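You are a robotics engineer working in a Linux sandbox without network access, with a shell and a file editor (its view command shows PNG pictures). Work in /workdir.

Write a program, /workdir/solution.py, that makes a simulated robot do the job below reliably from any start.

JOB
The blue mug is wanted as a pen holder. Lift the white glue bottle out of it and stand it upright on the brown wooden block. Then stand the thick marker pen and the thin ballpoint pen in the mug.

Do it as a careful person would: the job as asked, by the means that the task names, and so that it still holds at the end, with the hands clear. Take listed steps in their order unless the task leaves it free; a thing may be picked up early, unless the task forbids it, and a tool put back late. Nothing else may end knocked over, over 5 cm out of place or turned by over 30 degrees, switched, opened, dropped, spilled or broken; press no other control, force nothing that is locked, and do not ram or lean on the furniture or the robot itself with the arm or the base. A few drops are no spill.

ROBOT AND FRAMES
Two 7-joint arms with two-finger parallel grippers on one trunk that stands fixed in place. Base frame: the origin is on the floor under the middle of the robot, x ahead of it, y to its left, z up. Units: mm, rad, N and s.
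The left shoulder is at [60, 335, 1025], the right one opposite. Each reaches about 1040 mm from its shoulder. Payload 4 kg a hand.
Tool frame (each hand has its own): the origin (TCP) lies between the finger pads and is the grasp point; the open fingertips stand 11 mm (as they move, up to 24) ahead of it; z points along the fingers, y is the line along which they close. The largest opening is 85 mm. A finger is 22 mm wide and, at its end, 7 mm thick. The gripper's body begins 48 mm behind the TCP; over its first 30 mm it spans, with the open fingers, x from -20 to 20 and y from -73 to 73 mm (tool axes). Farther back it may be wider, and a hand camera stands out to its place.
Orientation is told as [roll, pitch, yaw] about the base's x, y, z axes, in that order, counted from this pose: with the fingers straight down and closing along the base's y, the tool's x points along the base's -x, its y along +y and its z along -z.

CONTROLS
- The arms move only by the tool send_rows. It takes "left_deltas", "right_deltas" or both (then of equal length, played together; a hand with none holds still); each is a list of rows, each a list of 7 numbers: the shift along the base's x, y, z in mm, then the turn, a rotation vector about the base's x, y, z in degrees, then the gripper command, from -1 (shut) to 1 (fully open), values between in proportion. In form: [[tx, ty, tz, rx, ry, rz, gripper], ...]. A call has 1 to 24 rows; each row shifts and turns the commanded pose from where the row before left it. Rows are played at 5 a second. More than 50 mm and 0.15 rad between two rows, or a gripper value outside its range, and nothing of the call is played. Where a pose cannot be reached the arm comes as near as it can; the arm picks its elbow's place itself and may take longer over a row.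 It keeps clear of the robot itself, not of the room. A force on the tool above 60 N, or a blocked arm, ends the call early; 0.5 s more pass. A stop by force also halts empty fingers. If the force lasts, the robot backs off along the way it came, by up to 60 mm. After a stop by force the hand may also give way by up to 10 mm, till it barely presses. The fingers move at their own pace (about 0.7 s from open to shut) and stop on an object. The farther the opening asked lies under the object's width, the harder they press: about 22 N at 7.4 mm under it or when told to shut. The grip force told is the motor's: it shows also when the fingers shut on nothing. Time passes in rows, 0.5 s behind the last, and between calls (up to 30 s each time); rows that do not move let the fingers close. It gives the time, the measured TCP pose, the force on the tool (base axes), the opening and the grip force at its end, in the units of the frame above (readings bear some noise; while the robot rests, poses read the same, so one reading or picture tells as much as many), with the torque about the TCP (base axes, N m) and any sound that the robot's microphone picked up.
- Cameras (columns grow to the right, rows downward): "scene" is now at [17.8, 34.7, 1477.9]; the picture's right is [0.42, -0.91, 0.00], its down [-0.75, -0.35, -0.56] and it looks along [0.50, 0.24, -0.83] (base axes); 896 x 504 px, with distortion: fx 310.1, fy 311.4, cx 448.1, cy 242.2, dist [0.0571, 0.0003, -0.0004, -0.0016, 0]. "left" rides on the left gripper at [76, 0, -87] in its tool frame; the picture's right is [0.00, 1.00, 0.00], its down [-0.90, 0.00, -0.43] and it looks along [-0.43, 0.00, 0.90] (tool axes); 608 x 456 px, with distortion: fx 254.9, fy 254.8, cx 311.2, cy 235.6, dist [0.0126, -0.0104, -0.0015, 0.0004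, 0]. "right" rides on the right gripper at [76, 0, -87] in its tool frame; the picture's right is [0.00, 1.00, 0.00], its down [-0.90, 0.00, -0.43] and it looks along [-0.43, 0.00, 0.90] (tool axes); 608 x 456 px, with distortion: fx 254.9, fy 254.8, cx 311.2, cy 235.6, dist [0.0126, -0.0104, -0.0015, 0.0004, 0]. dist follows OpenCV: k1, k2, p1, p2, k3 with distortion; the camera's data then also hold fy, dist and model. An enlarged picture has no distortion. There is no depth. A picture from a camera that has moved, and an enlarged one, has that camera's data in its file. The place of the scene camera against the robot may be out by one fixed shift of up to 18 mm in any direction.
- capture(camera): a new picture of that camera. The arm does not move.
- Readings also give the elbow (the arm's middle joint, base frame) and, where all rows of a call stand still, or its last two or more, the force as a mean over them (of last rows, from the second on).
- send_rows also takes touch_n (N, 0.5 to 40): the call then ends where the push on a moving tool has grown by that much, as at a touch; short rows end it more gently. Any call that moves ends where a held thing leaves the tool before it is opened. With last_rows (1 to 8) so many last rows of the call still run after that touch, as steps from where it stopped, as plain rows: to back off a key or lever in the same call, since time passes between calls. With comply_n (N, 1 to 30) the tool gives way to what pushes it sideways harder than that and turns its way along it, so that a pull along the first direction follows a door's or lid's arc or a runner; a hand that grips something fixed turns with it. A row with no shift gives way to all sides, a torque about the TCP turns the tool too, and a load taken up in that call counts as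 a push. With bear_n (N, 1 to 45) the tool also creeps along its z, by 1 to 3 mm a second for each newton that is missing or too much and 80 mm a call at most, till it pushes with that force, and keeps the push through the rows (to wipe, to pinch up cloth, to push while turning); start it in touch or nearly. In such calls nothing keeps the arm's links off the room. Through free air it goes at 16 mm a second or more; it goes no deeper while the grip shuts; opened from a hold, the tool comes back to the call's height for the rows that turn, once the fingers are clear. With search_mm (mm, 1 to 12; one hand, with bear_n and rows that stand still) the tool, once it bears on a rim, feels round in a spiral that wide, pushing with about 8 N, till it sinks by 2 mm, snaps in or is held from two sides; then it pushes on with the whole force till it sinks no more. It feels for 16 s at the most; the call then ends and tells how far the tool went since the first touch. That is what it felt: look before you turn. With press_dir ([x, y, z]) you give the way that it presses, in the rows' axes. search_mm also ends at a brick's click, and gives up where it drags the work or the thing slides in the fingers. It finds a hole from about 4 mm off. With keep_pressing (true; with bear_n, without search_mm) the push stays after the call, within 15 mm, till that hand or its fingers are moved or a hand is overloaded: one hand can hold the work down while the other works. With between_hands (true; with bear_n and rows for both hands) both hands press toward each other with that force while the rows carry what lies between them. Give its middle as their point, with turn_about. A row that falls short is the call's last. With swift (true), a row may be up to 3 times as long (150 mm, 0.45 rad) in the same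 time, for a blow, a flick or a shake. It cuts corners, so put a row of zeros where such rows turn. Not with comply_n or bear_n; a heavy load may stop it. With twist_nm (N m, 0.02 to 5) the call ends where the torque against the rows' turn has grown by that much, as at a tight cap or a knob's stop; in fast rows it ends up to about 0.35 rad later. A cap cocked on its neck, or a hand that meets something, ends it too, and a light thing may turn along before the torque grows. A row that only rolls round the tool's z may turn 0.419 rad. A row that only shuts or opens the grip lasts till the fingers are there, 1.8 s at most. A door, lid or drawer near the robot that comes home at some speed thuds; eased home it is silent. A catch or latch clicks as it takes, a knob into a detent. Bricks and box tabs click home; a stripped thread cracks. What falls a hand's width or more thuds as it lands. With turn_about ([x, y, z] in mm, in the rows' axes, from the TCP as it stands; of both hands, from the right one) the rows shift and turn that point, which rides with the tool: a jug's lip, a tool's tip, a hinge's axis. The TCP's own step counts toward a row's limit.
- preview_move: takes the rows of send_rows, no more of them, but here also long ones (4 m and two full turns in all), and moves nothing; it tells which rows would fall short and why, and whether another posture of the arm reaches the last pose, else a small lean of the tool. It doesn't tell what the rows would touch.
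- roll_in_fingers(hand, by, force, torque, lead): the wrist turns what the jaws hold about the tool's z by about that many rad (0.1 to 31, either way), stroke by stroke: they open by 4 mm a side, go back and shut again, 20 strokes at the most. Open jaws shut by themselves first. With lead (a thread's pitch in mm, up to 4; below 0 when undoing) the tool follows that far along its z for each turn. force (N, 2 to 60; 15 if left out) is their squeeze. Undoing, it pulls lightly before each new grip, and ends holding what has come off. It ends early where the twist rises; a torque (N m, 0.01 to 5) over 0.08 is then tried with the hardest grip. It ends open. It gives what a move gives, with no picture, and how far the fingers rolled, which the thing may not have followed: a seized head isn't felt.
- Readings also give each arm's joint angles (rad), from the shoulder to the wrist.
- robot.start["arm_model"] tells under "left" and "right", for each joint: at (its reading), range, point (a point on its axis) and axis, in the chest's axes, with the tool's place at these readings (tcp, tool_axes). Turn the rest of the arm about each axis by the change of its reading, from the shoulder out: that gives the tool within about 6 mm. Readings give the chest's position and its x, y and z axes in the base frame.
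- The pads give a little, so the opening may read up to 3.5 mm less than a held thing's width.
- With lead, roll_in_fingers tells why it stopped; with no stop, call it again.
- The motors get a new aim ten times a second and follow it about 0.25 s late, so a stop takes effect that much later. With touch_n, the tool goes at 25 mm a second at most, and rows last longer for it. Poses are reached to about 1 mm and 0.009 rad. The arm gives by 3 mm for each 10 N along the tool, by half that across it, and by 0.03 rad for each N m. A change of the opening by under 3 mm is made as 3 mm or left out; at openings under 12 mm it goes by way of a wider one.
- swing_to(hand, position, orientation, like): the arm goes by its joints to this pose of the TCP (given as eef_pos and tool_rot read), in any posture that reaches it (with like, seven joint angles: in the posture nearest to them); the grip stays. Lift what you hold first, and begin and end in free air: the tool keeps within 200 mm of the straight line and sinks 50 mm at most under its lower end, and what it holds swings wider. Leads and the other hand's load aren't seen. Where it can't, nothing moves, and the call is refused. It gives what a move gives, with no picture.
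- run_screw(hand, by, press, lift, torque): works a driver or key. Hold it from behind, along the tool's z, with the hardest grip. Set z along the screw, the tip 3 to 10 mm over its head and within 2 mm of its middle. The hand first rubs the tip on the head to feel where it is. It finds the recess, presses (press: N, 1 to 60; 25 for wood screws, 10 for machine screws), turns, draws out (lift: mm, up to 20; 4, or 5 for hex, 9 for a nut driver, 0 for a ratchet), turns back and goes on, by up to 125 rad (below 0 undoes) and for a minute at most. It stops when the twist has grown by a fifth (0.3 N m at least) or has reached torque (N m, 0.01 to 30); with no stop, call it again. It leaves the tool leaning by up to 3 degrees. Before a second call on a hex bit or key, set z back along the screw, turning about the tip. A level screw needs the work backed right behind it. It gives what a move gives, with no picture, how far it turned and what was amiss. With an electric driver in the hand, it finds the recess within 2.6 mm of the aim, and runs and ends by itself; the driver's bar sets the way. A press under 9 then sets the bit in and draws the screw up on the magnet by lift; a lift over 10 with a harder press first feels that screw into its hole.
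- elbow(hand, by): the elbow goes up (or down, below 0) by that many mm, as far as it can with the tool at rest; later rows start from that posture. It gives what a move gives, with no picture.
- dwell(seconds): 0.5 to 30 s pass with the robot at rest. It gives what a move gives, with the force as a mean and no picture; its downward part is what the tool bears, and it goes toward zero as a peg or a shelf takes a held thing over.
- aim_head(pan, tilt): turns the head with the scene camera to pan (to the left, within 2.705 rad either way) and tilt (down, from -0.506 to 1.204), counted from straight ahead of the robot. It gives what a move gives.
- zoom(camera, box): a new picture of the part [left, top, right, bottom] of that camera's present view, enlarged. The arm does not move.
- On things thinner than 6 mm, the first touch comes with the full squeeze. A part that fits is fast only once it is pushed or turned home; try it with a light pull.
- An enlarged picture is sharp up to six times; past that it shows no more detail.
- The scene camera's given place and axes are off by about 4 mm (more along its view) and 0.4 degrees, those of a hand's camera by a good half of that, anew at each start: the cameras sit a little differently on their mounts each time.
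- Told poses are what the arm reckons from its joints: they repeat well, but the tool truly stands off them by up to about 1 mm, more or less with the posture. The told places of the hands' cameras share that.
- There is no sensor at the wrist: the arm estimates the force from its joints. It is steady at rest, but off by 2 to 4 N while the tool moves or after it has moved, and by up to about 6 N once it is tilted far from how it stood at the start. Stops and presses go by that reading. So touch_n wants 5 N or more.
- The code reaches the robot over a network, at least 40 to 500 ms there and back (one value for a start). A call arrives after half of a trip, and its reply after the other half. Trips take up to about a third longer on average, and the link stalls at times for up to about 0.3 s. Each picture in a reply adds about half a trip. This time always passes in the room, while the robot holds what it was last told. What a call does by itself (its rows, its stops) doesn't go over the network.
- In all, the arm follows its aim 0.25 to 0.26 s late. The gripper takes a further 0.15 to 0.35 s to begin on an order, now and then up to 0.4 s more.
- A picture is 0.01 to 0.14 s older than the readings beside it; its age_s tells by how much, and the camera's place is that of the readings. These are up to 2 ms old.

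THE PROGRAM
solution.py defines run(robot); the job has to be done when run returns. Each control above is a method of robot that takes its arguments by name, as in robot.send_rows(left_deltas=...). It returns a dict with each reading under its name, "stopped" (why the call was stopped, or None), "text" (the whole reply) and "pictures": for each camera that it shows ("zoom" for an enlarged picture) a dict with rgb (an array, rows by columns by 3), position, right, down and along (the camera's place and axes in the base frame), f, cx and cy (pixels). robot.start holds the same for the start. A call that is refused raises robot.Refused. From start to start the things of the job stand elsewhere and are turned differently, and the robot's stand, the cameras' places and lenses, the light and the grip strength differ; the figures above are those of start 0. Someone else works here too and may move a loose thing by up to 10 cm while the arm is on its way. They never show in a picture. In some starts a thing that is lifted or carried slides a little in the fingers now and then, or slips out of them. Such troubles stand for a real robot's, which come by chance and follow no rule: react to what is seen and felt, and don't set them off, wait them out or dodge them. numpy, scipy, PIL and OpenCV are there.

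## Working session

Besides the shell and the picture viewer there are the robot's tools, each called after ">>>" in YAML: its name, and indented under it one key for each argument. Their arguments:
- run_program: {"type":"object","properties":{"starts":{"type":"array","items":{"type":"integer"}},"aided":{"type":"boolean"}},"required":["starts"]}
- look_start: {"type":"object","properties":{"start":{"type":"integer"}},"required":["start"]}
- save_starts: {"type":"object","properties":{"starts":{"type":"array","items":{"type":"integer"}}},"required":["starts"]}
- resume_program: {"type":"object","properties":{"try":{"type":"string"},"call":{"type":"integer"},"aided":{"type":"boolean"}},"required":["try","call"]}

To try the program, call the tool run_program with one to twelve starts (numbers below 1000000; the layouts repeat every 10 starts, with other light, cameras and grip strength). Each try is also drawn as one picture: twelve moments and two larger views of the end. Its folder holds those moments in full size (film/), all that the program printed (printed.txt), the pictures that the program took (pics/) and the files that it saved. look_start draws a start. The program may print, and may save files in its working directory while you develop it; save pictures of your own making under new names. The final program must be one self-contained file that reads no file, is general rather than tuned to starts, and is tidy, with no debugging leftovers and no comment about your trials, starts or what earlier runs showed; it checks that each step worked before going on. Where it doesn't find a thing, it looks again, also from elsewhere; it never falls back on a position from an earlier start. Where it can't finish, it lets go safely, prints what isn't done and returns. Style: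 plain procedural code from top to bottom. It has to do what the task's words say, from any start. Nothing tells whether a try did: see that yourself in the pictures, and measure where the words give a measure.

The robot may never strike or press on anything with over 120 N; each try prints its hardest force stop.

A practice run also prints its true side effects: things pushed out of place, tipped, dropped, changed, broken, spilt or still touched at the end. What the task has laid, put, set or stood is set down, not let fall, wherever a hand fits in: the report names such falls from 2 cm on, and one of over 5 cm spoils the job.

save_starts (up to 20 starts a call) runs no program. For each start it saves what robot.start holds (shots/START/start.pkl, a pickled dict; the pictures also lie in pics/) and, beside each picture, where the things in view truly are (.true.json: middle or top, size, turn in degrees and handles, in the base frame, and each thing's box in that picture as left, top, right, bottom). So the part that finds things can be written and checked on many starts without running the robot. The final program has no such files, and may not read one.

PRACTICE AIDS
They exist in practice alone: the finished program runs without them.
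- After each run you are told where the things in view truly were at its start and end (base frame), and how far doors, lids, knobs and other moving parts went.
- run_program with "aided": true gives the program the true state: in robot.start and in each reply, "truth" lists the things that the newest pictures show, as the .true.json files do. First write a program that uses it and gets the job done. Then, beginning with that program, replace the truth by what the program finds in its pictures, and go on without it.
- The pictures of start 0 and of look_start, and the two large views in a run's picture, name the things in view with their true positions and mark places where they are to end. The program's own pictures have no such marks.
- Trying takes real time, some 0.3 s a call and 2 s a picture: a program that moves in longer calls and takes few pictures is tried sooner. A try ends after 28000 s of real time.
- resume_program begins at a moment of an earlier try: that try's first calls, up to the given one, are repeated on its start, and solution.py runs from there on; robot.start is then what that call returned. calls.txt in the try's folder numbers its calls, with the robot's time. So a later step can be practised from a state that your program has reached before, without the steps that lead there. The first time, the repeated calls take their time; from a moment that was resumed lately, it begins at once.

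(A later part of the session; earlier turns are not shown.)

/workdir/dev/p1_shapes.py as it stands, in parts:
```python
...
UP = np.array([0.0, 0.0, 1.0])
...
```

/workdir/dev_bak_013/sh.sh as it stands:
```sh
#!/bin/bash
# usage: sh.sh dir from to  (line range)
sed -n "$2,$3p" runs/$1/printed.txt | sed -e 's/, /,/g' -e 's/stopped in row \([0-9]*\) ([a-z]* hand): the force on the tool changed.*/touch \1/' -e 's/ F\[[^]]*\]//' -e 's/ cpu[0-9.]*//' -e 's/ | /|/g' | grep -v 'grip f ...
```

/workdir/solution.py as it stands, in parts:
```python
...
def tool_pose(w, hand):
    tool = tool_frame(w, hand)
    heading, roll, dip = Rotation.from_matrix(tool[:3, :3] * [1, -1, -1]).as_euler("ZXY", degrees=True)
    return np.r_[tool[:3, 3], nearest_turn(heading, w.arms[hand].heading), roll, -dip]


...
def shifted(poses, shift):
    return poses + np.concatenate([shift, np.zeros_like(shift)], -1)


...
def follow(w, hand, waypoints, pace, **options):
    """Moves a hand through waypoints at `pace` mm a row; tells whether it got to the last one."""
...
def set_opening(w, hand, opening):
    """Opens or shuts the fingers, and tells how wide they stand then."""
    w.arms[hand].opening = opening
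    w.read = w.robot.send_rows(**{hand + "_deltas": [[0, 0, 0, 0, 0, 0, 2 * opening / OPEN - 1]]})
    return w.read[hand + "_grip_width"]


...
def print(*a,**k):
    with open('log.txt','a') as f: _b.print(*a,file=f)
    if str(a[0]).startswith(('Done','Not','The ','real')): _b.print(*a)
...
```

```bash
cd /workdir; cat dev/p3_motion.py
```

```text
# ---------------------------------------------------------------- moving a hand

def tool_frames(poses):
    angles = np.reshape(poses[..., 3:], (-1, 3)) * [1, 1, -1]
    turns = Rotation.from_euler("ZXY", angles, degrees=True).as_matrix() * [1, -1, -1]
    return frame(poses[..., :3], turns.reshape(poses.shape[:-1] + (3, 3)))


def tool_frame(w, hand):
    turn = Rotation.from_euler("xyz", w.read[hand + "_tool_rot"]).as_matrix()
    return frame(w.read[hand + "_eef_pos"], turn * [-1, 1, -1])


def tool_pose(w, hand):
    tool = tool_frame(w, hand)
    heading, roll, dip = Rotation.from_matrix(tool[:3, :3] * [1, -1, -1]).as_euler("ZXY", degrees=True)
    return np.r_[tool[:3, 3], nearest_turn(heading, w.arms[hand].heading), roll, -dip]


def mirrored(hand, pose):
    return np.array(pose, float) * (1 if hand == "left" else np.array([1, -1, 1, -1, -1, 1]))


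def shifted(poses, shift):
    return poses + np.concatenate([shift, np.zeros_like(shift)], -1)


def apart(a, b):
    """The way between tool poses, with a degree counted as 4.5 mm."""
    return np.maximum(np.linalg.norm((a - b)[..., :3], axis=-1), 4.5 * np.linalg.norm((a - b)[..., 3:], axis=-1))


def spaced(waypoints, pace, most=1000):
    """Poses at even steps along the lines between waypoints."""
    waypoints = np.array(waypoints)
    way = np.r_[0, np.cumsum(apart(waypoints[1:], waypoints[:-1]))]
    stations = np.linspace(0, way[-1], 1 + min(most, 1 + int(way[-1] / pace)))
    return np.column_stack([np.interp(stations, way, column) for column in waypoints.T])


def rows_for(w, hand, poses):
    """The rows that lead a hand from where it is through these poses."""
    tools = np.concatenate([tool_frame(w, hand)[None], tool_frames(poses)])
    turns = Rotation.from_matrix(tools[1:, :3, :3] @ np.swapaxes(tools[:-1, :3, :3], 1, 2))
    grip = np.full(len(poses), 2 * w.arms[hand].opening / OPEN - 1)
    return {hand + "_deltas": np.c_[np.diff(tools[:, :3, 3], axis=0), turns.as_rotvec(degrees=True), grip].tolist()}


def can_follow(w, hand, waypoints):
    poses = spaced([tool_pose(w, hand), *waypoints], 30, most=24)[1:]
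    try:
        return "every row is in reach" in w.robot.preview_move(**rows_for(w, hand, poses))["text"]
    except w.robot.Refused:
        return False


def follow(w, hand, waypoints, pace, **options):
    """Moves a hand through waypoints at `pace` mm a row; tells whether it got to the last one."""
    path = spaced([tool_pose(w, hand), *waypoints], pace)[1:]
    for first in range(0, len(path), 24):
        poses = path[first:first + 24]
        try:
            w.read = w.robot.send_rows(**rows_for(w, hand, poses), **options)
        except w.robot.Refused:
            return False
        w.arms[hand].heading = tool_pose(w, hand)[3]
        if w.read["stopped"] or apart(tool_pose(w, hand), poses[-1]) > 12:
            return False
    return True


def set_opening(w, hand, opening):
    """Opens or shuts the fingers, and tells how wide they stand then."""
    w.arms[hand].opening = opening
    w.read = w.robot.send_rows(**{hand + "_deltas": [[0, 0, 0, 0, 0, 0, 2 * opening / OPEN - 1]]})
    return w.read[hand + "_grip_width"]


def holding(w):
    """Whether a hand still holds a thing, going by its opening; one that has left it is forgotten."""
    if not w.held:
        return False
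    name, width = w.held.name, w.read[w.held.hand + "_grip_width"]
    if width < 3:
        print(f"The {name} has left the fingers.")
        del w.poses[name]
        w.held = None
    elif w.held.width == CAP_WIDTH and width < 18:
        print("The bottle has slid down and hangs by its nozzle.")
        w.held.grip, w.held.width = w.held.grip @ frame(-NOZZLE_ABOVE_CAP * UP), width
    return w.held is not None


# ---------------------------------------------------------------- reach and room

def wrist_offset(w, hand, poses):
    """From the shoulder to the wrist."""
    return on_axis(tool_frames(poses), -w.arms[hand].hand) - w.arms[hand].shoulder


def in_reach(w, hand, poses):
    """The poses, drawn level toward the shoulder or pushed from it as far as the arm needs."""
    offset = wrist_offset(w, hand, poses)
    out = np.linalg.norm(offset[..., :2], axis=-1, keepdims=True)
    least, most = (np.sqrt(np.maximum(reach ** 2 - offset[..., 2:] ** 2, 200 ** 2)) for reach in (330, 700))
    return shifted(poses, offset * [1, 1, 0] * (np.clip(out, least, most) / out - 1))


def strain(w, hand, poses):
    """What it costs that the arm, elbow up, stretches, twists and bends its wrist so far.

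    The fingers are to hang below the line of the forearm: above it the wrist would flip over."""
    arm, offset = w.arms[hand], wrist_offset(w, hand, poses)
    reach = np.linalg.norm(offset, axis=-1)
    cosine = np.clip((arm.fore ** 2 + reach ** 2 - arm.upper ** 2) / (2 * arm.fore * reach), -1, 1)
    rise = np.arcsin(offset[..., 2] / reach) - np.arccos(cosine)
    fingers = tool_frames(poses)[..., :3, 2]
    out, up = (fingers * unit(offset * [1, 1, 0])).sum(-1), fingers[..., 2]
    bend = np.degrees(np.arccos(np.clip(out * np.cos(rise) + up * np.sin(rise), -1, 1)))
    hang = out * np.sin(rise) - up * np.cos(rise)
    shares = np.minimum(np.abs([(reach - 510) / 208, (poses[..., 3] - bearing(offset)) / 160, bend / 114]), 2)
    return (0.3 * shares ** 2 + TOO_COSTLY * shares ** 30).sum(0) + 20 * np.maximum(0.25 - hang, 0) ** 2


def tightness(room):
    """What it costs to have only so many mm of room."""
    return 8 * np.exp(-room / 3.5)


def off_clutter(w, points):
    """How far points are, seen from above, from whatever else covers the bench (below 0: over it)."""
    cells = np.clip((points[..., :2] - (ZONE_X[0], ZONE_Y[0])) / 5, 0, np.array(w.clutter.shape) - 1).astype(int)
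    return w.clutter[cells[..., 0], cells[..., 1]]


def crowding(w, points, rooms, ignored):
    """What it costs that points (by plan, pose and point) come near the things and the clutter."""
    clutter = np.maximum(off_clutter(w, points), points[..., 2] - w.table - CLUTTER_HEIGHT) - rooms
    cost = 2.5 * np.clip((20 - clutter.min((1, 2))) / 40, 0, 1)
    for name in w.poses.keys() - ignored:
        cost += tightness((gap_to(name, w.poses[name], points, far=25.0) - rooms).min((1, 2)))
    return cost


def hand_cost(w, hand, paths, opening, ignored=frozenset()):
    """What it costs to take a hand along each of these paths."""
    points, rooms, fingers = hand_skin(opening)
    points = carry(tool_frames(paths), points)
    other_hand = on_axis(tool_frame(w, HANDS[hand == "left"]), -60)
    return (strain(w, hand, paths).max(1) + crowding(w, points, rooms, ignored)
            + tightness((points[..., 2] - w.table - rooms)[..., ~fingers].min((1, 2)))
            + tightness(np.linalg.norm(points - other_hand, axis=-1).min((1, 2)) - 120))


def shaft(w, hand, poses, heights):
    """The way straight up from each pose, as far as the arm's reach allows."""
    return in_reach(w, hand, shifted(poses[..., None, :], np.outer(heights, UP)))


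def ground_under(w, points):
    """The height that points must keep above. An empty hand leaves room for things being moved."""
    margin = HEADROOM if w.held else 115
    ground = w.table + np.clip(margin - 2 * off_clutter(w, points), 0 if w.held else CLUTTER_HEIGHT, CLUTTER_HEIGHT)
    for name in w.poses.keys() - {w.held and w.held.name}:
        corners = carry(w.poses[name], np.vstack([part for _, part in PARTS[name]]))
        sides = ConvexHull(corners[:, :2]).equations
        over = (points[..., :2] @ sides[:, :2].T + sides[:, 2]).max(-1) < margin
        ground = np.where(over, np.maximum(ground, corners[:, 2].max()), ground)
    return ground


def route(w, hand, goal):
    """A way over all that is under it, to above the goal: level for an empty hand, low for a load."""
    start = tool_pose(w, hand)
    halfway = (start + goal) / 2
    body = hand_skin(w.arms[hand].opening)[0]
    if w.held:
        body = np.vstack([body, carry(w.held.grip, thing_skin(w.held.name))])
        halfway[3] = (2 * start[3] + goal[3]) / 3  # raised before it is turned, a pen stays over the bench
    elif apart(start, goal) > 200:
        halfway[5] = min(halfway[5], 15)  # with the fingers hanging, the wrist cannot flip over
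    crossing = in_reach(w, hand, spaced([start, halfway, goal], 20))
    for _ in range(3):
        points = carry(tool_frames(crossing), body)
        lowest = points[..., 2].min(1)
        needed = lowest + (ground_under(w, points) - points[..., 2]).max(1) + HEADROOM
        level = maximum_filter1d(needed, 3) if w.held else np.maximum(needed.max(), lowest)
        crossing = in_reach(w, hand, shifted(crossing, np.outer(level - lowest, UP)))
    return [*shaft(w, hand, start, np.arange(20, crossing[0, 2] - start[2], 20)), *crossing]


def park(w, hand):
    """Takes an empty hand back to its post."""
    post = mirrored(hand, POST)
    for _ in range(3):
        if apart(tool_pose(w, hand), post) > 12:
            follow(w, hand, [*route(w, hand, post), post], 30)
    if w.arms[hand].opening < OPEN:
        set_opening(w, hand, OPEN)
        w.read = w.robot.elbow(hand=hand, by=200)


# ---------------------------------------------------------------- planning grips and placings

def grip_choices(w, name, hand):
    """The ways to take a thing, each with the tool's pose, the opening and what speaks against it."""
    pose = w.poses[name]
    ahead = bearing(pose[:3, 3] - w.arms[hand].shoulder)
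    choices = []
    if name == "bottle" and pose[2, 2] > 0.8:
        for turn, tilt in itertools.product(range(-60, 61, 15), (20, 30, 40, 50, 60)):
            choices.append(SimpleNamespace(
                key=(hand, turn, tilt), lying=False, station=CAP_HEIGHT, spot=on_axis(pose, CAP_HEIGHT),
                pad=(-8, 0, fingertip(CAP_WIDTH)), angles=(ahead + turn, 0, tilt), upright=tilt,
                width=CAP_WIDTH, opening=70, cost=(turn / 45) ** 2 + ((tilt - 40) / 40) ** 2))
    else:
        # A lying thing is taken by the pads' corners near one end, so that it can be raised on the other.
        ends, skews = ((1, -1), (0, -15, 15, -30, 30)) if name in PENS else ((1,), (0,))
        width = LYING_WIDTH[name]
        for end, slant, skew, spare in itertools.product(ends, (10, 20, 30, 36, 42), skews, (20, 12)):
            outward = end * pose[:3, 2]
            station = LENGTH[name] / 2 + end * (LENGTH[name] / 2 - GRIP_INSET[name])
            spot = on_axis(pose, station) - (LYING_HEIGHT[name] - 1) * UP
            choices.append(SimpleNamespace(
                key=(hand, end, slant, skew, spare), lying=True, station=station,
                spot=np.r_[spot[:2], max(spot[2], w.table + 1)], pad=(11, 0, fingertip(width)),
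                angles=(nearest_turn(bearing(outward) + skew, ahead), 0, np.degrees(np.arcsin(outward[2])) - slant),
                upright=90 - slant, width=width, opening=min(OPEN, round(width + spare + abs(skew) / 5)),
                cost=((slant - 36) / 30) ** 2 + abs(skew) / 25 + (name == "ballpoint" and end == 1)))
    over_target = on_axis(w.poses[TARGET[name]], 140)
    for choice in choices:
        turn = tool_frames(np.r_[0, 0, 0, choice.angles])[:3, :3]
        choice.hand, choice.goal = hand, np.r_[choice.spot - turn @ choice.pad, choice.angles]
        placing = np.r_[over_target, bearing(over_target - w.arms[hand].shoulder), 0, choice.upright - 10 * (name in PENS)]
        choice.cost += min(strain(w, hand, placing), 4)
    return choices


def as_held(w, name, plan, tool):
    """A thing as it will sit in the tool once the jaws have centred it."""
    local = np.linalg.inv(tool) @ w.poses[name]
    axis = unit(local[:3, 2] * [1, 0, 1])
    turn = Rotation.align_vectors([axis], [local[:3, 2]])[0].as_matrix()
    grip = frame(on_axis(local, plan.station) * [1, 0, 1] - plan.station * axis, turn @ local[:3, :3])
    foot = LENGTH[name] if name in PENS and plan.station < LENGTH[name] / 2 else 0
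    return SimpleNamespace(name=name, hand=plan.hand, grip=grip, foot=foot, width=plan.width)


def grips(w, name, previous):
    """Yields the plans for taking a thing from which it can be brought to its target, best first."""
    plans = [plan for hand in ([previous.hand] if previous else HANDS) for plan in grip_choices(w, name, hand)]
    for plan in plans:
        path = shaft(w, plan.hand, plan.goal, (20, 45, 70, 100, 130, 165, 200))
        plan.near = path[1 if plan.lying else 2]
        if not plan.lying:
            path[:5] = shifted(plan.goal, np.outer((20, 45, 70, 100, 130), UP))
        plan.cost += hand_cost(w, plan.hand, np.vstack([plan.goal, path])[None], plan.opening)[0]
        plan.cost += sum(1.5 * np.exp(-apart(plan.goal, goal) / 100) for goal in w.missed)
    keep = previous and previous.key
    for plan in sorted(plans, key=lambda plan: plan.cost - (plan.key == keep))[:12]:
        held = as_held(w, name, plan, tool_frames(plan.goal))
        if plan.cost < TOO_COSTLY and (plan.key == keep or placings(w, held, TARGET[name], None)):
            yield plan


def placings(w, held, target, previous):
    """Plans for setting a held thing down on the block, in the mug or on the bench, best first.

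    A plan is searched as six numbers: the hand's turn from the heading of its arm, its roll, the
    thing's lean away from the hand, the (x, y) of its foot from the middle, and the gap under it."""
    name, hand = held.name, held.hand
    if target == "mug":
        spot, lean = on_axis(w.poses["mug"], MUG_FLOOR), 10
        low, high = np.array([(-60, -18, -18, -25, -25, -4), (60, 18, 22, 25, 25, 10)])
    elif target == "block":
        spot, lean = on_axis(w.poses["block"], BLOCK_HEIGHT), 0
        low, high = np.array([(-60, 0, 0, 0, 0, 0), (60, 0, 0, 0, 0, 0)])
    else:
        spot, lean = np.array([w.front + 180, 0, w.table]), 90 if name in PENS else 0
        low, high = np.array([(-150, 0, 0.6 * lean, -80, -250, 0), (150, 0, lean, 80, 250, 0)])
    foot = on_axis(held.grip, held.foot)
    down = unit(foot - on_axis(held.grip, LENGTH[name] / 2))
    upright = np.degrees(np.arctan2(-down[0], down[2]))
    opening = min(OPEN, round(held.width + (12 if name in PENS else 26)))
    load = carry(held.grip, thing_skin(name))
    lowest = np.vstack([load, hand_parts(held.width)[0][0], hand_parts(held.width)[1][0]])

    def rate(numbers):
        feet = spot + np.c_[numbers[:, 3:5], np.zeros(len(numbers))]
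        heading = bearing(feet - w.arms[hand].shoulder) + numbers[:, 0]
        goals = np.c_[np.zeros_like(feet), heading, numbers[:, 1], upright - numbers[:, 2]]
        turns = tool_frames(goals)[:, :3, :3]
        goals[:, :2] = (feet - turns @ foot)[:, :2]
        goals[:, 2] = spot[2] + numbers[:, 5] - (turns[:, 2] @ lowest.T).min(1)
        out = -turns @ down if target == "mug" else np.tile(UP, (len(goals), 1))
        depth = (MUG_HEIGHT - MUG_FLOOR if target == "mug" else 10) + HEADROOM - numbers[:, 5:]
        paths = np.stack([shifted(goals, share * depth * out / out[:, 2:]) for share in (0, 0.5, 1)], 1)
        clear = shifted(goals, 55 * unit(UP - turns[:, :, 2]))
        risk = (hand_cost(w, hand, np.concatenate([paths, clear[:, None]], 1), opening, {name})
                + crowding(w, carry(tool_frames(paths), load), 0, {name, "block"} if target == "block" else {name}))
        cost = risk + (((numbers[:, :3] - (0, 0, lean)) / (60 if target else 200, 25, 25)) ** 2).sum(1)
        if target == "mug":
            # A pen is to lean outward a little, close to the rim that it will rest on, and to touch the floor.
            at_rim = numbers[:, 3:5] + (MUG_HEIGHT - MUG_FLOOR) * out[:, :2] / out[:, 2:]
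            cost += (((MUG_BORE - LYING_HEIGHT[name] - 9 - np.linalg.norm(at_rim, axis=1)) / 7) ** 2
                     + (((numbers[:, 3:5] - 0.3 * at_rim) / 12) ** 2).sum(1) + ((numbers[:, 5] + 4) / 16) ** 2)
        if target == "block":
            cost += 1.5 * (turns @ held.grip[:3, 0] @ w.poses["block"][:3, 1]) ** 2
        return [SimpleNamespace(hand=hand, opening=0, release=opening, numbers=numbers[i], gap=numbers[i, 5],
                                goal=goals[i], near=paths[i, 2], clear=clear[i], cost=cost[i], risk=risk[i])
                for i in range(len(numbers))]

    dice = np.random.default_rng(0)
    plans = rate(dice.uniform(low, high, (240 if target != "block" else 40, 6)))
    for spread in (0.15, 0.08, 0.04):
        best = np.repeat([plan.numbers for plan in sorted(plans, key=lambda plan: plan.cost)[:8]], 10, 0)
        plans += rate(np.clip(dice.normal(best, spread * (high - low)), low, high))
    if previous:
        plans += rate(previous.numbers[None])
        plans[-1].cost -= 0.7
    varied = []
    for plan in sorted(plans, key=lambda plan: plan.cost):
        if plan.risk < TOO_COSTLY and all(abs(plan.goal[3] - other.goal[3]) > 12 for other in varied):
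            varied.append(plan)
    return varied
```

```bash
cd /workdir; cat dev/p4_task.py
```

```text
# ---------------------------------------------------------------- looking

def look(w, margin=110):
    """Finds the things anew, within some margin of where they were; gives the names of those that showed."""
    if holding(w):
        w.poses[w.held.name] = tool_frame(w, w.held.hand) @ w.held.grip
    zone = box(ZONE_X, ZONE_Y, (w.table, w.table + 150))
    around = np.vstack([on_axis(pose, LENGTH.get(name, 0) / 2) + turned((-40, margin), (100, 60), sides=8)
                        for name, pose in w.poses.items()])
    w.views = [take_view(w, name, zone if name == "scene" else around) for name in CAMERAS]
    loose = [name for name in PARTS if not (w.held and name == w.held.name)]
    new = [name for name in loose if name not in w.poses and find(w, name, w.views)]
    align_cameras(w, w.views, [name for name in loose if name in w.poses and is_level(w.poses[name])])
    for name in set(new) & set(PENS):
        del w.poses[name]  # a thin thing is told from its likenesses better in aligned views
    if w.held:
        w.poses[w.held.name] = tool_frame(w, w.held.hand) @ w.held.grip
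        if not in_mug(w, w.held.name, w.poses[w.held.name]):
            find_held(w, w.views)
    return {name for name in loose if find(w, name, w.views)}


def from_elsewhere(w):
    """Yields with both hands at their posts, then with each of them at each of its lookouts."""
    yield
    for lookout in LOOKOUTS:
        for hand in HANDS:
            follow(w, hand, [in_reach(w, hand, mirrored(hand, lookout))], 30)
            try:
                yield
            finally:
                follow(w, hand, [mirrored(hand, POST)], 30)


def survey(w):
    """Looks the bench over, from more places if need be; gives the names of the things that showed."""
    for hand in HANDS:
        park(w, hand)
    seen = look(w, 110 if len(w.poses) == len(PARTS) else 250)
    map_clutter(w, w.views)
    if len(seen) == len(PARTS) and not w.backdrop:
        keep_backdrop(w, w.views[0])
    if len(seen) < len(PARTS):
        for _ in from_elsewhere(w):
            seen |= look(w, 350)
            if len(seen) == len(PARTS):
                break
    return seen


def is_done(w, name):
    """Whether a thing stands where the job wants it."""
    pose = w.poses[name]
    if name in PENS:
        return in_mug(w, name, pose)
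    foot = within(w.poses["block"], pose[:3, 3])
    return pose[2, 2] > 0.99 and abs(foot[0]) < 30 and abs(foot[1]) < 17


# ---------------------------------------------------------------- taking and setting down

def close_in(w, needed, planner):
    """Brings a hand by stages to where its last step begins, looking and planning anew after each."""
    plan, was_holding = None, holding(w)
    for _ in range(8):
        previous, plan = plan, None
        for option in planner(previous):
            hand, here = option.hand, tool_pose(w, option.hand)
            w.arms[hand].opening = option.opening
            if apart(here, option.near) < 20:
                return option
            way_down = shaft(w, hand, option.near, np.arange(0, 300, 10))
            above = apart(way_down, here).min() < 30
            way = way_down[apart(way_down, here).argmin()::-1] if above else route(w, hand, option.near)
            if can_follow(w, hand, [*way, option.near, option.goal]):
                plan = option
                break
        if plan is None:
            return None
        if not above:
            follow(w, hand, way, 15 if w.held else 30)
        elif not follow(w, hand, way, 10, touch_n=12):
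            w.missed.append(plan.goal)
        if holding(w) != was_holding or not (needed <= look(w) or needed <= look(w, 350)):
            return None
    return None


def lower(w, plan, beyond=0):
    """Goes the last step of a plan, feeling for a touch; gives how far above the goal it ended."""
    way = unit((plan.goal - plan.near)[:3])
    if follow(w, plan.hand, [plan.near], 8) and follow(w, plan.hand, [shifted(plan.goal, -12 * way)], 4, touch_n=8):
        follow(w, plan.hand, [shifted(plan.goal, beyond * way)], 1, touch_n=6)
    return (tool_pose(w, plan.hand) - plan.goal)[2]


def take(w, name):
    """Grips a thing and lifts it clear; tells whether the hand holds it."""
    plan = close_in(w, {name}, lambda previous: grips(w, name, previous))
    if plan is None:
        return False
    hand = plan.hand
    if plan.lying:
        # The fingertips feel for the bench, then rise by what they will advance in shutting.
        advance = (fingertip(plan.width) - fingertip(plan.opening)) * np.cos(np.radians(plan.goal[5]))
        height = lower(w, plan, beyond=advance + 14) + advance + 1.4
        felt, arrived = w.read["stopped"], height < 7
        if arrived:
            follow(w, hand, [shifted(plan.goal, (height if felt else 0) * UP)], 2)
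    else:
        felt, arrived = False, lower(w, plan) < 3
    if not arrived or abs(set_opening(w, hand, 0) - plan.width) > 4.5:
        w.missed.append(plan.goal)
        set_opening(w, hand, plan.opening)
        follow(w, hand, [plan.near], 8)
        return False
    if felt and name in PENS and is_level(w.poses[name]):
        note_bench_height(w, w.table + height)
        w.poses[name] = frame(height * UP) @ w.poses[name]
    w.held = as_held(w, name, plan, tool_frame(w, hand))
    lift = HEADROOM + (MUG_HEIGHT - MUG_FLOOR) * in_mug(w, name, w.poses[name])
    lifted = follow(w, hand, shaft(w, hand, tool_pose(w, hand), np.linspace(10, lift, 6)), 8)
    if holding(w) and not lifted:
        put_back(w)
    if holding(w):
        look(w)
    return holding(w)


def let_go(w, opening, clear):
    """Opens the fingers and draws them clear."""
    hand, name = w.held.hand, w.held.name
    pose = tool_frame(w, hand) @ w.held.grip
    if name == "bottle" and pose[2, 2] > 0.95:
        pose = resting_pose(w, name, False, np.r_[pose[:2, 3], 60 * np.radians(bearing(pose[:3, 0]))])
    w.poses[name], w.held = pose, None
    set_opening(w, hand, opening)
    follow(w, hand, [clear], 6)


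def put_back(w):
    """Lowers the held thing on to what is right under it, and lets go."""
    hand, here = w.held.hand, tool_pose(w, w.held.hand)
    follow(w, hand, [shifted(here, (w.table - here[2]) * UP)], 2, touch_n=6)
    if holding(w):
        let_go(w, min(OPEN, round(w.held.width + 25)), here)


def set_down(w, target):
    """Sets the held thing down on or in its target (None: on the bench) and lets go once it is there."""
    for _ in range(4):
        plan = holding(w) and close_in(w, {target} - {None}, lambda previous: placings(w, w.held, target, previous))
        if not plan:
            return
        aimed_at = target and w.poses[target][:3, 3]
        gap = lower(w, plan, beyond=0 if target == "mug" else 20) + plan.gap
        borne = gap < 16 and (target == "mug" or w.read["stopped"])
        if not holding(w):
            return
        if borne and target:
            borne = (target in look(w) and np.linalg.norm(w.poses[target][:3, 3] - aimed_at) < 10
                     and is_done(w, w.held.name))
        if borne:
            let_go(w, plan.release, plan.clear + tool_pose(w, plan.hand) - plan.goal)
            return
        follow(w, plan.hand, [plan.near], 8)
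        look(w)


# ---------------------------------------------------------------- the job

def set_up(robot):
    """All that the program knows at the start."""
    start = robot.start
    w = SimpleNamespace(robot=robot, read=start, arms={}, cameras={}, poses={}, backdrop=None, held=None, missed=[])
    chest = frame(start["chest position"], np.transpose(start["chest axes"]))
    for hand in HANDS:
        model = start["arm_model"][hand]
        shoulder, elbow, wrist, tcp = carry(chest, np.array(model["point"][1::2] + [model["tcp"]]))
        upper, fore, length = np.linalg.norm([elbow - shoulder, wrist - elbow, tcp - wrist], axis=1)
        heading = bearing(wrist - shoulder) + np.degrees(model["axis"][6][2] * model["at"][6])
        w.arms[hand] = SimpleNamespace(shoulder=shoulder, upper=upper, fore=fore, hand=length,
                                       heading=heading, opening=OPEN)
    for name, picture in start["pictures"].items():
        w.cameras[name] = SimpleNamespace(
            size=np.array(picture["rgb"].shape[1::-1]), f=picture["f"], centre=np.array([picture["cx"], picture["cy"]]),
            error=np.eye(4), wood=np.float32([0.03, -0.12, 5]))
    return w


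def run(robot):
    w = set_up(robot)
    robot.aim_head(pan=0.0, tilt=0.78)
    for hand in HANDS:
        follow(w, hand, [mirrored(hand, POST)], 30)
    if not any(find_bench(w, [take_view(w, name) for name in CAMERAS]) for _ in from_elsewhere(w)):
        print("Not done: the mug is not to be seen, so nothing was moved.")
        return

    tries = dict.fromkeys(TARGET, 0)
    while True:
        seen = survey(w)
        left = [name for name, target in TARGET.items() if not ({name, target} <= seen and is_done(w, name))]
        if not left:
            print("Done: the glue bottle stands on the block, and both pens stand in the mug.")
            return
        name = left[0]
        if tries[name] == 6 or not {name, TARGET[name]} <= seen:
            print("Not done, or not to be seen:", ", ".join(f"the {name} to the {TARGET[name]}" for name in left))
            return
        tries[name] += 1
        if take(w, name):
            set_down(w, TARGET[name])
        if holding(w):
            set_down(w, None)
        if holding(w):
            put_back(w)
```

```bash
cd /workdir; sed -n 110,178p dev/p2_vision.py; cat dev/sh.sh dev/ev.sh dev/exp_head.py; ls runs; ls runs/020_start72 | head -80
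```

```text
# ---------------------------------------------------------------- fitting shapes to pictures

def paint(view, name, pose):
    """Draws a thing: part i as 1 + i, a band round it as 1 + i + the number of parts.

    Gives the drawing and the slice of the view that it covers."""
    projected = [project(view, carry(pose, corners)) for _, corners in PARTS[name]]
    depths = [depth.mean() for _, depth in projected]
    if min(depth.min() for _, depth in projected) < 15:
        return np.zeros((0, 0), np.uint8), np.s_[:0, :0]
    band = int(1 + 7 * view.f / np.mean(depths))
    pixels = np.vstack([pixels for pixels, _ in projected])
    size = view.free.shape[::-1]
    low = np.clip(pixels.min(0) - band, 0, size).astype(int)
    high = np.clip(pixels.max(0) + band, 0, size).astype(int)
    drawing = np.zeros((high - low)[::-1], np.uint8)
    if drawing.size:
        outlines = [(int(i), outline(projected[i][0] - low)) for i in np.argsort(depths)[::-1]]
        for i, shape in outlines:
            cv2.polylines(drawing, [shape], True, 1 + i + len(outlines), band, shift=4)
        for i, shape in outlines:
            cv2.fillConvexPoly(drawing, shape, 1 + i, shift=4)
    return drawing, np.s_[low[1]:high[1], low[0]:high[0]]


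def keep_backdrop(w, view):
    """Notes from a view where each dull colour stands out from what is behind the things."""
    view.telling = (cv2.dilate(view.dull, np.ones((5, 5), np.uint8)) <= CHANCE) | ~view.free[..., None]
    for name, pose in w.poses.items():
        drawing, window = paint(view, name, pose)
        view.telling[window][drawing > 0] = True
    w.backdrop = view


def evidence_for(w, name, views):
    """Per view: what each pixel scores under each number of a thing's drawing, and how much it counts.

    A pixel counts by its mm^2 but at most 1, so that coarse views count less. It does not count
    where the robot or a taller thing covers it, or another thing accounts for it."""
    spot = carry(w.poses[name], middle(name)[None])[0] if name in w.poses else ZONE_MIDDLE
    flat = name == "block" or name in w.poses and abs(w.poses[name][2, 2]) < 0.01
    evidence = []
    for view in views:
        taken = np.zeros(view.free.shape, np.uint8)
        for other in w.poses.keys() - {name}:
            drawing, window = paint(view, other, w.poses[other])
            hides = other == "mug" and flat or other == "bottle" and name != "mug"
            for i, (colour, _) in enumerate(PARTS[other]):
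                taken[window] |= (drawing == 1 + i) & (hides or view.colours[colour][window] > 0)
        area = np.float32(min(np.linalg.norm(spot - view.eye[:3, 3]) / view.f, 1) ** 2)
        counts = area * (view.free & (cv2.dilate(taken, np.ones((3, 3), np.uint8)) == 0))
        inside = [WEIGHT.get(colour, 1) * (view.colours[colour] - CHANCE) * counts for colour, _ in PARTS[name]]
        scores = np.stack([np.zeros_like(inside[0])] + inside + [-np.maximum(score, 0) for score in inside])
        evidence.append((view, scores, counts, area))
    return evidence


def agreement(evidence, name, pose):
    """How much better than by chance the pictures agree with a thing in this pose, in mm^2."""
    total = 0.0
    for view, scores, _, _ in evidence:
        drawing, window = paint(view, name, pose)
        total += np.take_along_axis(scores[(slice(None),) + window], drawing[None], 0).sum()
    return total


def judge(evidence, name, pose):
    """A pose with how much of the thing shows (1: one whole view), how well that matches, and both in one."""
#!/bin/bash
# usage: sh.sh dir from to  (line range)
sed -n "$2,$3p" runs/$1/log.txt | sed -e 's/, /,/g' -e 's/stopped in row \([0-9]*\) ([a-z]* hand): the force on the tool changed.*/touch \1/' -e 's/ F\[[^]]*\]//' -e 's/ cpu[0-9.]*//' -e 's/ | /|/g' | grep -v 'grip foot' | cut -c1-230
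#!/bin/bash
# events of runs: plans, stops, moved things
for r in "$@"; do echo "== $r"; python - runs/$r/log.txt <<'PY'
import sys,re
last=None
for l in open(sys.argv[1]):
    l=l.rstrip().replace(', ',',')
    if l.startswith('LOOK'):
        n=l.split()[0]; out=[]
        for p in l.split(' | ')[1:]:
            m=re.search(r' d\[(.*?)\]',p); err=max(abs(int(x)) for x in m.group(1).split(',')) if m else 0
            if err>7 or 'NONE' in p or ('@' in p and 'held' not in p and n!='LOOK1'): out.append(p)
        if out: print(n,' | '.join(out)[:200])
    elif l.startswith('  plan'):
        k=re.sub(r' cpu.*','',l); key=k[k.index(']')+1:]
        if key!=last: print(k)
        last=key
    elif l.startswith('   t'):
        if 'STOP' in l and not ' touch ' in l and 'changed' not in l or ('STOP' in l and '-v' in sys.argv): print(re.sub(r' F\[.*?\]','',l)[:160])
        elif 'STOP' in l: print(re.sub(r' F\[.*?\]','',l).split(' STOP')[0],'touch')
    elif l.startswith('   elbow'):
        q=eval(l[l.index('['):l.index(']')+1])
        if q[5]<0.5 or q[1]>0.5: print(l)
    elif l.startswith('   grip') or l.startswith('BENCH') or l.startswith('CLOSE_IN'): pass
    else: print(l[:150])
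PY
done
def mk(robot):
    w=SimpleNamespace(robot=robot,read=robot.start,held=None,arms={h:SimpleNamespace(heading=100,opening=38) for h in HANDS})
    np.set_printoptions(precision=1,suppress=True)
    return w
def track(w,hand,name,n,step=(0,0,8)):
    for k in range(n):
        r=w.read; c=w.robot.capture(camera=hand)
        t=[x for x in c.get('truth') or [] if x['name']==name]
        print(f"t{r['t']:.1f} z{r[hand+'_eef_pos'][2]:.0f} w{r[hand+'_grip_width']} g{r[hand+'_gripper_force']}",t and np.array(t[0]['centre'])-r[hand+'_eef_pos'],r['stopped'] and r['stopped'][:60])
        if r[hand+'_grip_width']<3: break
        w.read=w.robot.send_rows(**{hand+'_deltas':[[*(np.array(step)/2),0,0,0,-1]]*2})
002_start0
003_start0
004_start0
005_start0
006_start0
007_start0
008_start0
009_start22
010_start20
010_start21
010_start23
010_start24
010_start25
010_start26
010_start27
010_start28
010_start29
010_start30
010_start31
010_start33
011_start40
012_start40
012_start41
012_start43
013_start50
013_start53
013_start55
013_start59
014_start61
014_start62
014_start64
014_start66
015_start67
015_start68
015_start72
015_start76
016_start72
017_start72
018_start72
019_start72
020_start40
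020_start66
020_start67
020_start72
calls.txt
film
film.png
log.txt
look00.pkl
look01.jpg
look01.pkl
look02.jpg
look02.pkl
look03.jpg
look03.pkl
look04.jpg
look04.pkl
look05.jpg
look05.pkl
look06.jpg
look06.pkl
look07.jpg
look07.pkl
look08.jpg
look08.pkl
look09.jpg
look09.pkl
look10.jpg
look10.pkl
look11.jpg
look11.pkl
look12.jpg
look12.pkl
look13.jpg
look13.pkl
look14.jpg
look14.pkl
look15.jpg
look15.pkl
look16.jpg
look16.pkl
look17.jpg
look17.pkl
look18.jpg
look18.pkl
look19.jpg
look19.pkl
look20.jpg
look20.pkl
look21.jpg
look21.pkl
look22.jpg
look22.pkl
look23.jpg
look23.pkl
look24.jpg
look24.pkl
pics
printed.txt
solution.py
```

```bash
cd /workdir; bash dev/sh.sh 020_start72 1 75; head -70 runs/020_start72/calls.txt | cut -c1-160
```

```text
   t6 l n22 [480,340,1080,-50,0,55] w85.2 q[-0.8,0.2,-0.2,2.0,-1.0,1.2,2.1]  
   t12 r n22 [479,-339,1080,50,0,55] w85.2 q[-1.5,0.3,-1.0,2.0,-0.8,1.0,1.9]  
BENCH True 763.7595740481013
LOOK1 tb762.7 |mug m0.92 s2.2 d[0,-1,-2]|bot m0.75 s1.7 @[819,71,857] y-159 e90 d[-1,1,-2]|blo m0.91 s1.5 @[916,101,763] y-85 e90 d[-1,1,-2]|mar m0.72 s1.3 @[640,-153,772] y124 e0 d[-1,-1,-2]|bal m0.74 s2.5 @[718,-90,767] y-90 e0 
CLOSE_IN {'bottle'} None
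  plan left cost1.35 goal[808,78,924,-34,0,50] ('left',-15,50) 
   t25 l n15 [808,79,994,-34,0,50] w70.5 q[0.1,0.7,-0.1,1.3,-0.7,0.4,0.9]  
LOOK2 tb763.4 |mug m0.88 s1.9 d[-1,-2,-2]|bot m0.69 s2.0 d[-3,0,-1]|blo m0.88 s1.0 d[-2,0,-2]|mar m0.81 s1.3 d[-3,-2,-2]|bal m0.68 s1.5 d[-3,0,-1]
  plan left cost1.35 goal[807,77,925,-34,0,50] ('left',-15,50) 
   t28 l n1 [807,77,995,-34,0,50] w70.5 q[0.1,0.7,-0.1,1.3,-0.7,0.3,0.9]  
   t32 l n15 [808,77,936,-35,0,50] w70.5 q[0.0,0.8,-0.3,1.4,-0.7,0.2,1.1]  
   t35 l n12 [806,78,924,-34,0,50] w70.5 q[0.0,0.9,-0.3,1.4,-0.7,0.2,1.1]  
   t37 l n1 [806,78,924,-34,0,50] w29.7 q[0.0,0.9,-0.3,1.4,-0.7,0.2,1.1]  
   t38 l n15 [806,77,961,-34,0,50] w11.7 q[0.1,0.8,-0.2,1.3,-0.7,0.3,1.0] STOP stopped in row 5 (left hand): the held thing left the tool; the commanded p 
The bottle has slid down and hangs by its nozzle.
   t40 l n24 [807,77,960,-34,0,50] w9.3 q[0.1,0.8,-0.2,1.3,-0.7,0.3,1.0] STOP touch 5
   t42 l n1 [806,78,960,-34,0,50] w37.2 q[0.1,0.8,-0.2,1.3,-0.7,0.2,1.0]  
   t43 l n1 [806,78,960,-34,0,50] w37.2 q[0.1,0.8,-0.2,1.3,-0.7,0.3,1.0]  
   t47 l n16 [480,340,1080,-50,0,55] w37.2 q[-0.9,0.2,-0.3,2.0,-1.0,1.2,2.1]  
   t48 l n1 [481,340,1080,-50,0,55] w85.2 q[-0.9,0.2,-0.3,2.0,-1.0,1.2,2.1]  
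   elbow {'hand': 'left','by': 200} [-0.9,0.2,-0.3,2.0,-1.0,1.2,2.1] None
LOOK3 tb763.5 |mug m0.91 s1.9 d[-1,-2,-2]|bot m0.75 s1.6 d[-2,1,-1]|blo m0.92 s1.2 d[-1,0,-2]|mar m0.78 s2.6 d[-2,-2,-2]|bal m0.67 s2.3 d[-2,0,-1]
CLOSE_IN {'bottle'} None
  plan left cost1.35 goal[808,78,925,-34,0,50] ('left',-15,50) 
   t56 l n15 [807,77,995,-34,0,50] w70.5 q[0.1,0.8,-0.2,1.3,-0.5,0.3,0.8]  
LOOK4 tb763.5 |mug m0.88 s1.9 d[-1,-1,-2]|bot m0.70 s2.1 d[-3,0,-1]|blo m0.88 s0.9 d[-1,0,-2]|mar m0.81 s1.3 d[-3,-2,-2]|bal m0.68 s1.4 d[-2,0,-1]
  plan left cost1.36 goal[807,77,925,-34,0,50] ('left',-15,50) 
   t59 l n1 [807,78,995,-34,0,50] w70.5 q[0.1,0.8,-0.2,1.3,-0.5,0.3,0.8]  
   t63 l n15 [806,78,936,-35,0,50] w70.5 q[0.0,0.8,-0.3,1.4,-0.5,0.2,0.9]  
   t66 l n12 [807,77,924,-34,0,50] w70.5 q[0.0,0.9,-0.4,1.4,-0.5,0.1,0.9]  
   t68 l n1 [807,77,924,-34,0,50] w29.1 q[0.0,0.9,-0.4,1.4,-0.5,0.1,0.9]  
   t69 l n15 [807,76,958,-34,0,50] w12.9 q[0.1,0.8,-0.3,1.3,-0.5,0.2,0.9] STOP stopped in row 5 (left hand): the held thing left the tool; the commanded p 
The bottle has slid down and hangs by its nozzle.
   t72 l n24 [807,76,951,-34,0,51] w12.9 q[0.0,0.8,-0.3,1.4,-0.5,0.2,0.9] STOP touch 8
   t73 l n1 [806,76,951,-34,0,50] w38.1 q[0.0,0.8,-0.3,1.3,-0.5,0.2,0.9]  
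   t74 l n2 [807,76,958,-34,0,50] w38.1 q[0.1,0.8,-0.3,1.3,-0.5,0.2,0.9]  
   t79 l n16 [479,339,1080,-50,0,55] w38.1 q[-1.1,0.2,-0.5,2.0,-1.0,1.1,2.0]  
   t80 l n1 [480,339,1080,-50,0,55] w85.2 q[-1.1,0.2,-0.5,2.0,-1.0,1.1,2.0]  
   elbow {'hand': 'left','by': 200} [-1.1,0.2,-0.5,2.0,-1.0,1.1,2.0] None
LOOK5 tb763.4 |mug m0.91 s1.9 d[-1,-2,-2]|bot m0.75 s1.6 d[-2,0,-1]|blo m0.93 s1.2 d[-2,0,-2]|mar m0.79 s2.6 d[-3,-2,-2]|bal m0.67 s2.4 d[-2,-2,-1]
CLOSE_IN {'bottle'} None
  plan left cost1.36 goal[807,77,925,-34,0,50] ('left',-15,50) 
   t88 l n15 [806,78,994,-34,0,50] w70.5 q[0.1,0.8,-0.2,1.3,-0.5,0.3,0.8]  
LOOK6 tb763.4 |mug m0.88 s1.9 d[-1,-2,-2]|bot m0.71 s2.1 d[-2,-1,-1]|blo m0.87 s1.0 d[-1,-1,-2]|mar m0.81 s1.4 d[-3,-2,-2]|bal m0.68 s1.6 d[-2,-1,-1]
  plan left cost1.36 goal[806,76,925,-34,0,50] ('left',-15,50) 
   t91 l n1 [806,77,994,-34,0,50] w70.5 q[0.1,0.8,-0.3,1.3,-0.5,0.3,0.8]  
   t95 l n15 [806,77,937,-34,0,50] w70.5 q[0.0,0.8,-0.4,1.4,-0.5,0.2,0.9]  
   t98 l n13 [806,76,925,-34,0,50] w70.5 q[0.0,0.9,-0.4,1.4,-0.4,0.1,0.9]  
   t100 l n1 [806,77,925,-35,0,50] w29.1 q[0.0,0.9,-0.4,1.4,-0.4,0.2,0.9]  
   t104 l n15 [807,76,1037,-35,0,50] w29.1 q[0.1,0.7,-0.2,1.2,-0.5,0.4,0.7]  
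LOOK7 tb763.5 |mug m0.88 s1.9 d[-1,-1,-2]|bot held m0.64 s1.6 @[817,69,970] y-94 e90 d[-2,1,-2]|blo m0.90 s0.7 d[-2,-1,-2]|mar m0.79 s1.9 d[-2,-2,-2]|bal m0.59 s1.7 d[-2,-2,-1]
CLOSE_IN {'block'} bottle
  plan left cost0.64 goal[903,104,940,-20,0,50]  [-4.7  0.   0.   0.   0.   0. ]
   t109 l n8 [902,103,1021,-20,0,50] w29.1 q[0.3,0.9,0.1,0.9,-0.4,0.5,0.4]  
LOOK8 tb763.5 |mug m0.86 s1.9 d[-1,-1,-2]|bot held m0.55 s1.7 @[914,98,954] y-79 e90 d[-2,-1,-2]|blo m0.81 s0.6 d[-2,-1,-2]|mar m0.77 s1.8 d[-2,-2,-2]|bal m0.63 s0.8 d[-2,0,-1]
  plan left cost-0.06 goal[903,104,940,-20,0,50]  [-4.7  0.   0.   0.   0.   0. ]
   t115 l n6 [903,105,974,-20,0,50] w29.1 q[0.3,0.9,0.1,1.0,-0.4,0.4,0.4]  
LOOK9 tb763.5 |mug m0.88 s1.9 d[-1,-2,-2]|bot held m0.61 s1.4 @[915,100,907] y-79 e90 d[-2,0,-2]|blo m0.81 s0.5 d[-2,-1,-2]|mar m0.78 s1.8 d[-2,-2,-2]|bal m0.58 s0.6 d[-2,-1,-1]
  plan left cost-0.06 goal[903,104,940,-20,0,50]  [-4.7  0.   0.   0.   0.   0. ]
   t119 l n1 [903,104,976,-20,0,50] w29.1 q[0.3,0.9,0.1,1.0,-0.4,0.4,0.4]  
   t121 l n6 [903,104,951,-20,0,50] w29.1 q[0.3,1.0,0.1,1.0,-0.4,0.3,0.4]  
   t125 l n24 [903,104,940,-20,0,50] w29.1 q[0.2,1.0,0.0,1.0,-0.4,0.3,0.4] STOP touch 18
LOOK10 tb763.5 |mug m0.89 s1.9 d[-1,-1,-2]|bot held m0.69 s1.4 @[915,99,873] y-79 e90 d[-2,0,-2]|blo m0.75 s0.4 d[-2,-1,-2]|mar m0.78 s1.8 d[-2,-2,-2]|bal m0.58 s0.7 d[-2,-1,-1]
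   t130 l n1 [903,104,940,-20,0,50] w54.9 q[0.2,1.0,0.0,1.0,-0.4,0.3,0.4]  
   t132 l n10 [880,111,990,-20,0,50] w54.9 q[0.2,0.9,0.1,1.1,-0.4,0.4,0.4]  
   t136 l n17 [480,340,1080,-50,0,55] w54.9 q[-1.1,0.2,-0.5,2.0,-1.0,1.1,2.0]  
   t138 l n1 [480,341,1080,-50,0,55] w84.9 q[-1.1,0.2,-0.5,2.0,-1.0,1.1,2.0]  
   elbow {'hand': 'left','by': 200} [-1.1,0.2,-0.5,2.0,-1.0,1.1,2.0] None
LOOK11 tb763.4 |mug m0.90 s1.9 d[0,-2,-2]|bot m0.76 s1.7 d[-2,1,-1]|blo m0.86 s0.8 d[-2,-1,-2]|mar m0.79 s2.8 d[-2,-3,-2]|bal m0.63 s2.5 d[-2,-2,-1]
CLOSE_IN {'marker'} None
  plan right cost1.41 goal[606,-105,790,124,0,-36] ('right',1,36,0,20) 
1 1.2 s aim_head
2 6.5 s send_rows
3 11.6 s send_rows
4 11.8 s zoom
5 12.2 s zoom
6 12.6 s zoom
7 14.3 s zoom
8 14.7 s zoom
9 15.1 s zoom
10 21.2 s preview_move
11 24.9 s send_rows
12 25.1 s zoom
13 25.6 s zoom
14 26.0 s zoom
15 28.2 s send_rows
16 31.9 s send_rows
17 35.1 s send_rows
18 36.6 s send_rows
19 38.3 s send_rows
20 40.0 s send_rows
21 41.7 s send_rows
22 42.6 s send_rows
23 46.6 s send_rows
24 48.4 s send_rows
25 49.4 s elbow
26 49.6 s zoom
27 50.0 s zoom
28 50.4 s zoom
29 52.1 s preview_move
30 56.0 s send_rows
31 56.2 s zoom
32 56.7 s zoom
33 57.1 s zoom
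34 59.2 s send_rows
35 63.0 s send_rows
36 66.2 s send_rows
37 67.9 s send_rows
38 69.4 s send_rows
39 71.7 s send_rows
40 73.2 s send_rows
41 74.5 s send_rows
42 78.7 s send_rows
43 80.4 s send_rows
44 81.4 s elbow
45 81.7 s zoom
46 82.1 s zoom
47 82.5 s zoom
48 84.2 s preview_move
49 88.1 s send_rows
50 88.3 s zoom
51 88.8 s zoom
52 89.1 s zoom
53 91.1 s send_rows
54 94.9 s send_rows
55 98.2 s send_rows
56 100.1 s send_rows
57 103.8 s send_rows
58 104.1 s zoom
59 104.5 s zoom
60 104.9 s zoom
61 106.4 s preview_move
62 108.9 s send_rows
63 109.1 s zoom
64 109.6 s zoom
65 110.0 s zoom
66 112.0 s preview_move
67 114.9 s send_rows
68 115.1 s zoom
69 115.6 s zoom
70 116.0 s zoom
```

```bash
cd /workdir; cat > dev/exp_grip.py <<'EOF'
def run(robot):
    w=mk(robot); hand='left'
    w.arms[hand].heading=-34
    home=tool_pose(w,hand)
    def tr():
        c=robot.capture(camera=hand)
        t=[x for x in c.get('truth') or [] if x['name']=='glue bottle']
        return np.array(t[0]['centre']) if t else None
    print('home',home,tr())
    for k in range(16):
        fwd=0 if k%2==0 else 7
        w.arms[hand].opening=50
        p=shifted(home,fwd*np.array([np.cos(np.radians(home[3])),np.sin(np.radians(home[3])),0]))
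        follow(w,hand,[p],4)
        wd=set_opening(w,hand,0); g=w.read[hand+'_gripper_force']; F=w.read[hand+'_ft_force']
        b0=tr()
        ok=follow(w,hand,[shifted(p,56*UP)],8)
        b1=tr(); z=tool_pose(w,hand)[2]-p[2]
        print(k,'fwd',fwd,'w',wd,'g',g,'F',F,'ok',ok,'dz hand %.0f'%z,'bottle',b1-b0,'w',w.read[hand+'_grip_width'],'F',w.read[hand+'_ft_force'],'t',w.read['t'])
        drop=(b1-b0)[2]
        follow(w,hand,[shifted(tool_pose(w,hand),-drop*UP)],6)
        set_opening(w,hand,50)
EOF
cat dev/p1_shapes.py > solution.py; for f in p2_vision p3_motion exp_head exp_grip; do echo; echo; cat dev/$f.py; done >> solution.py; python -m py_compile solution.py
```

```text
(no output)
```

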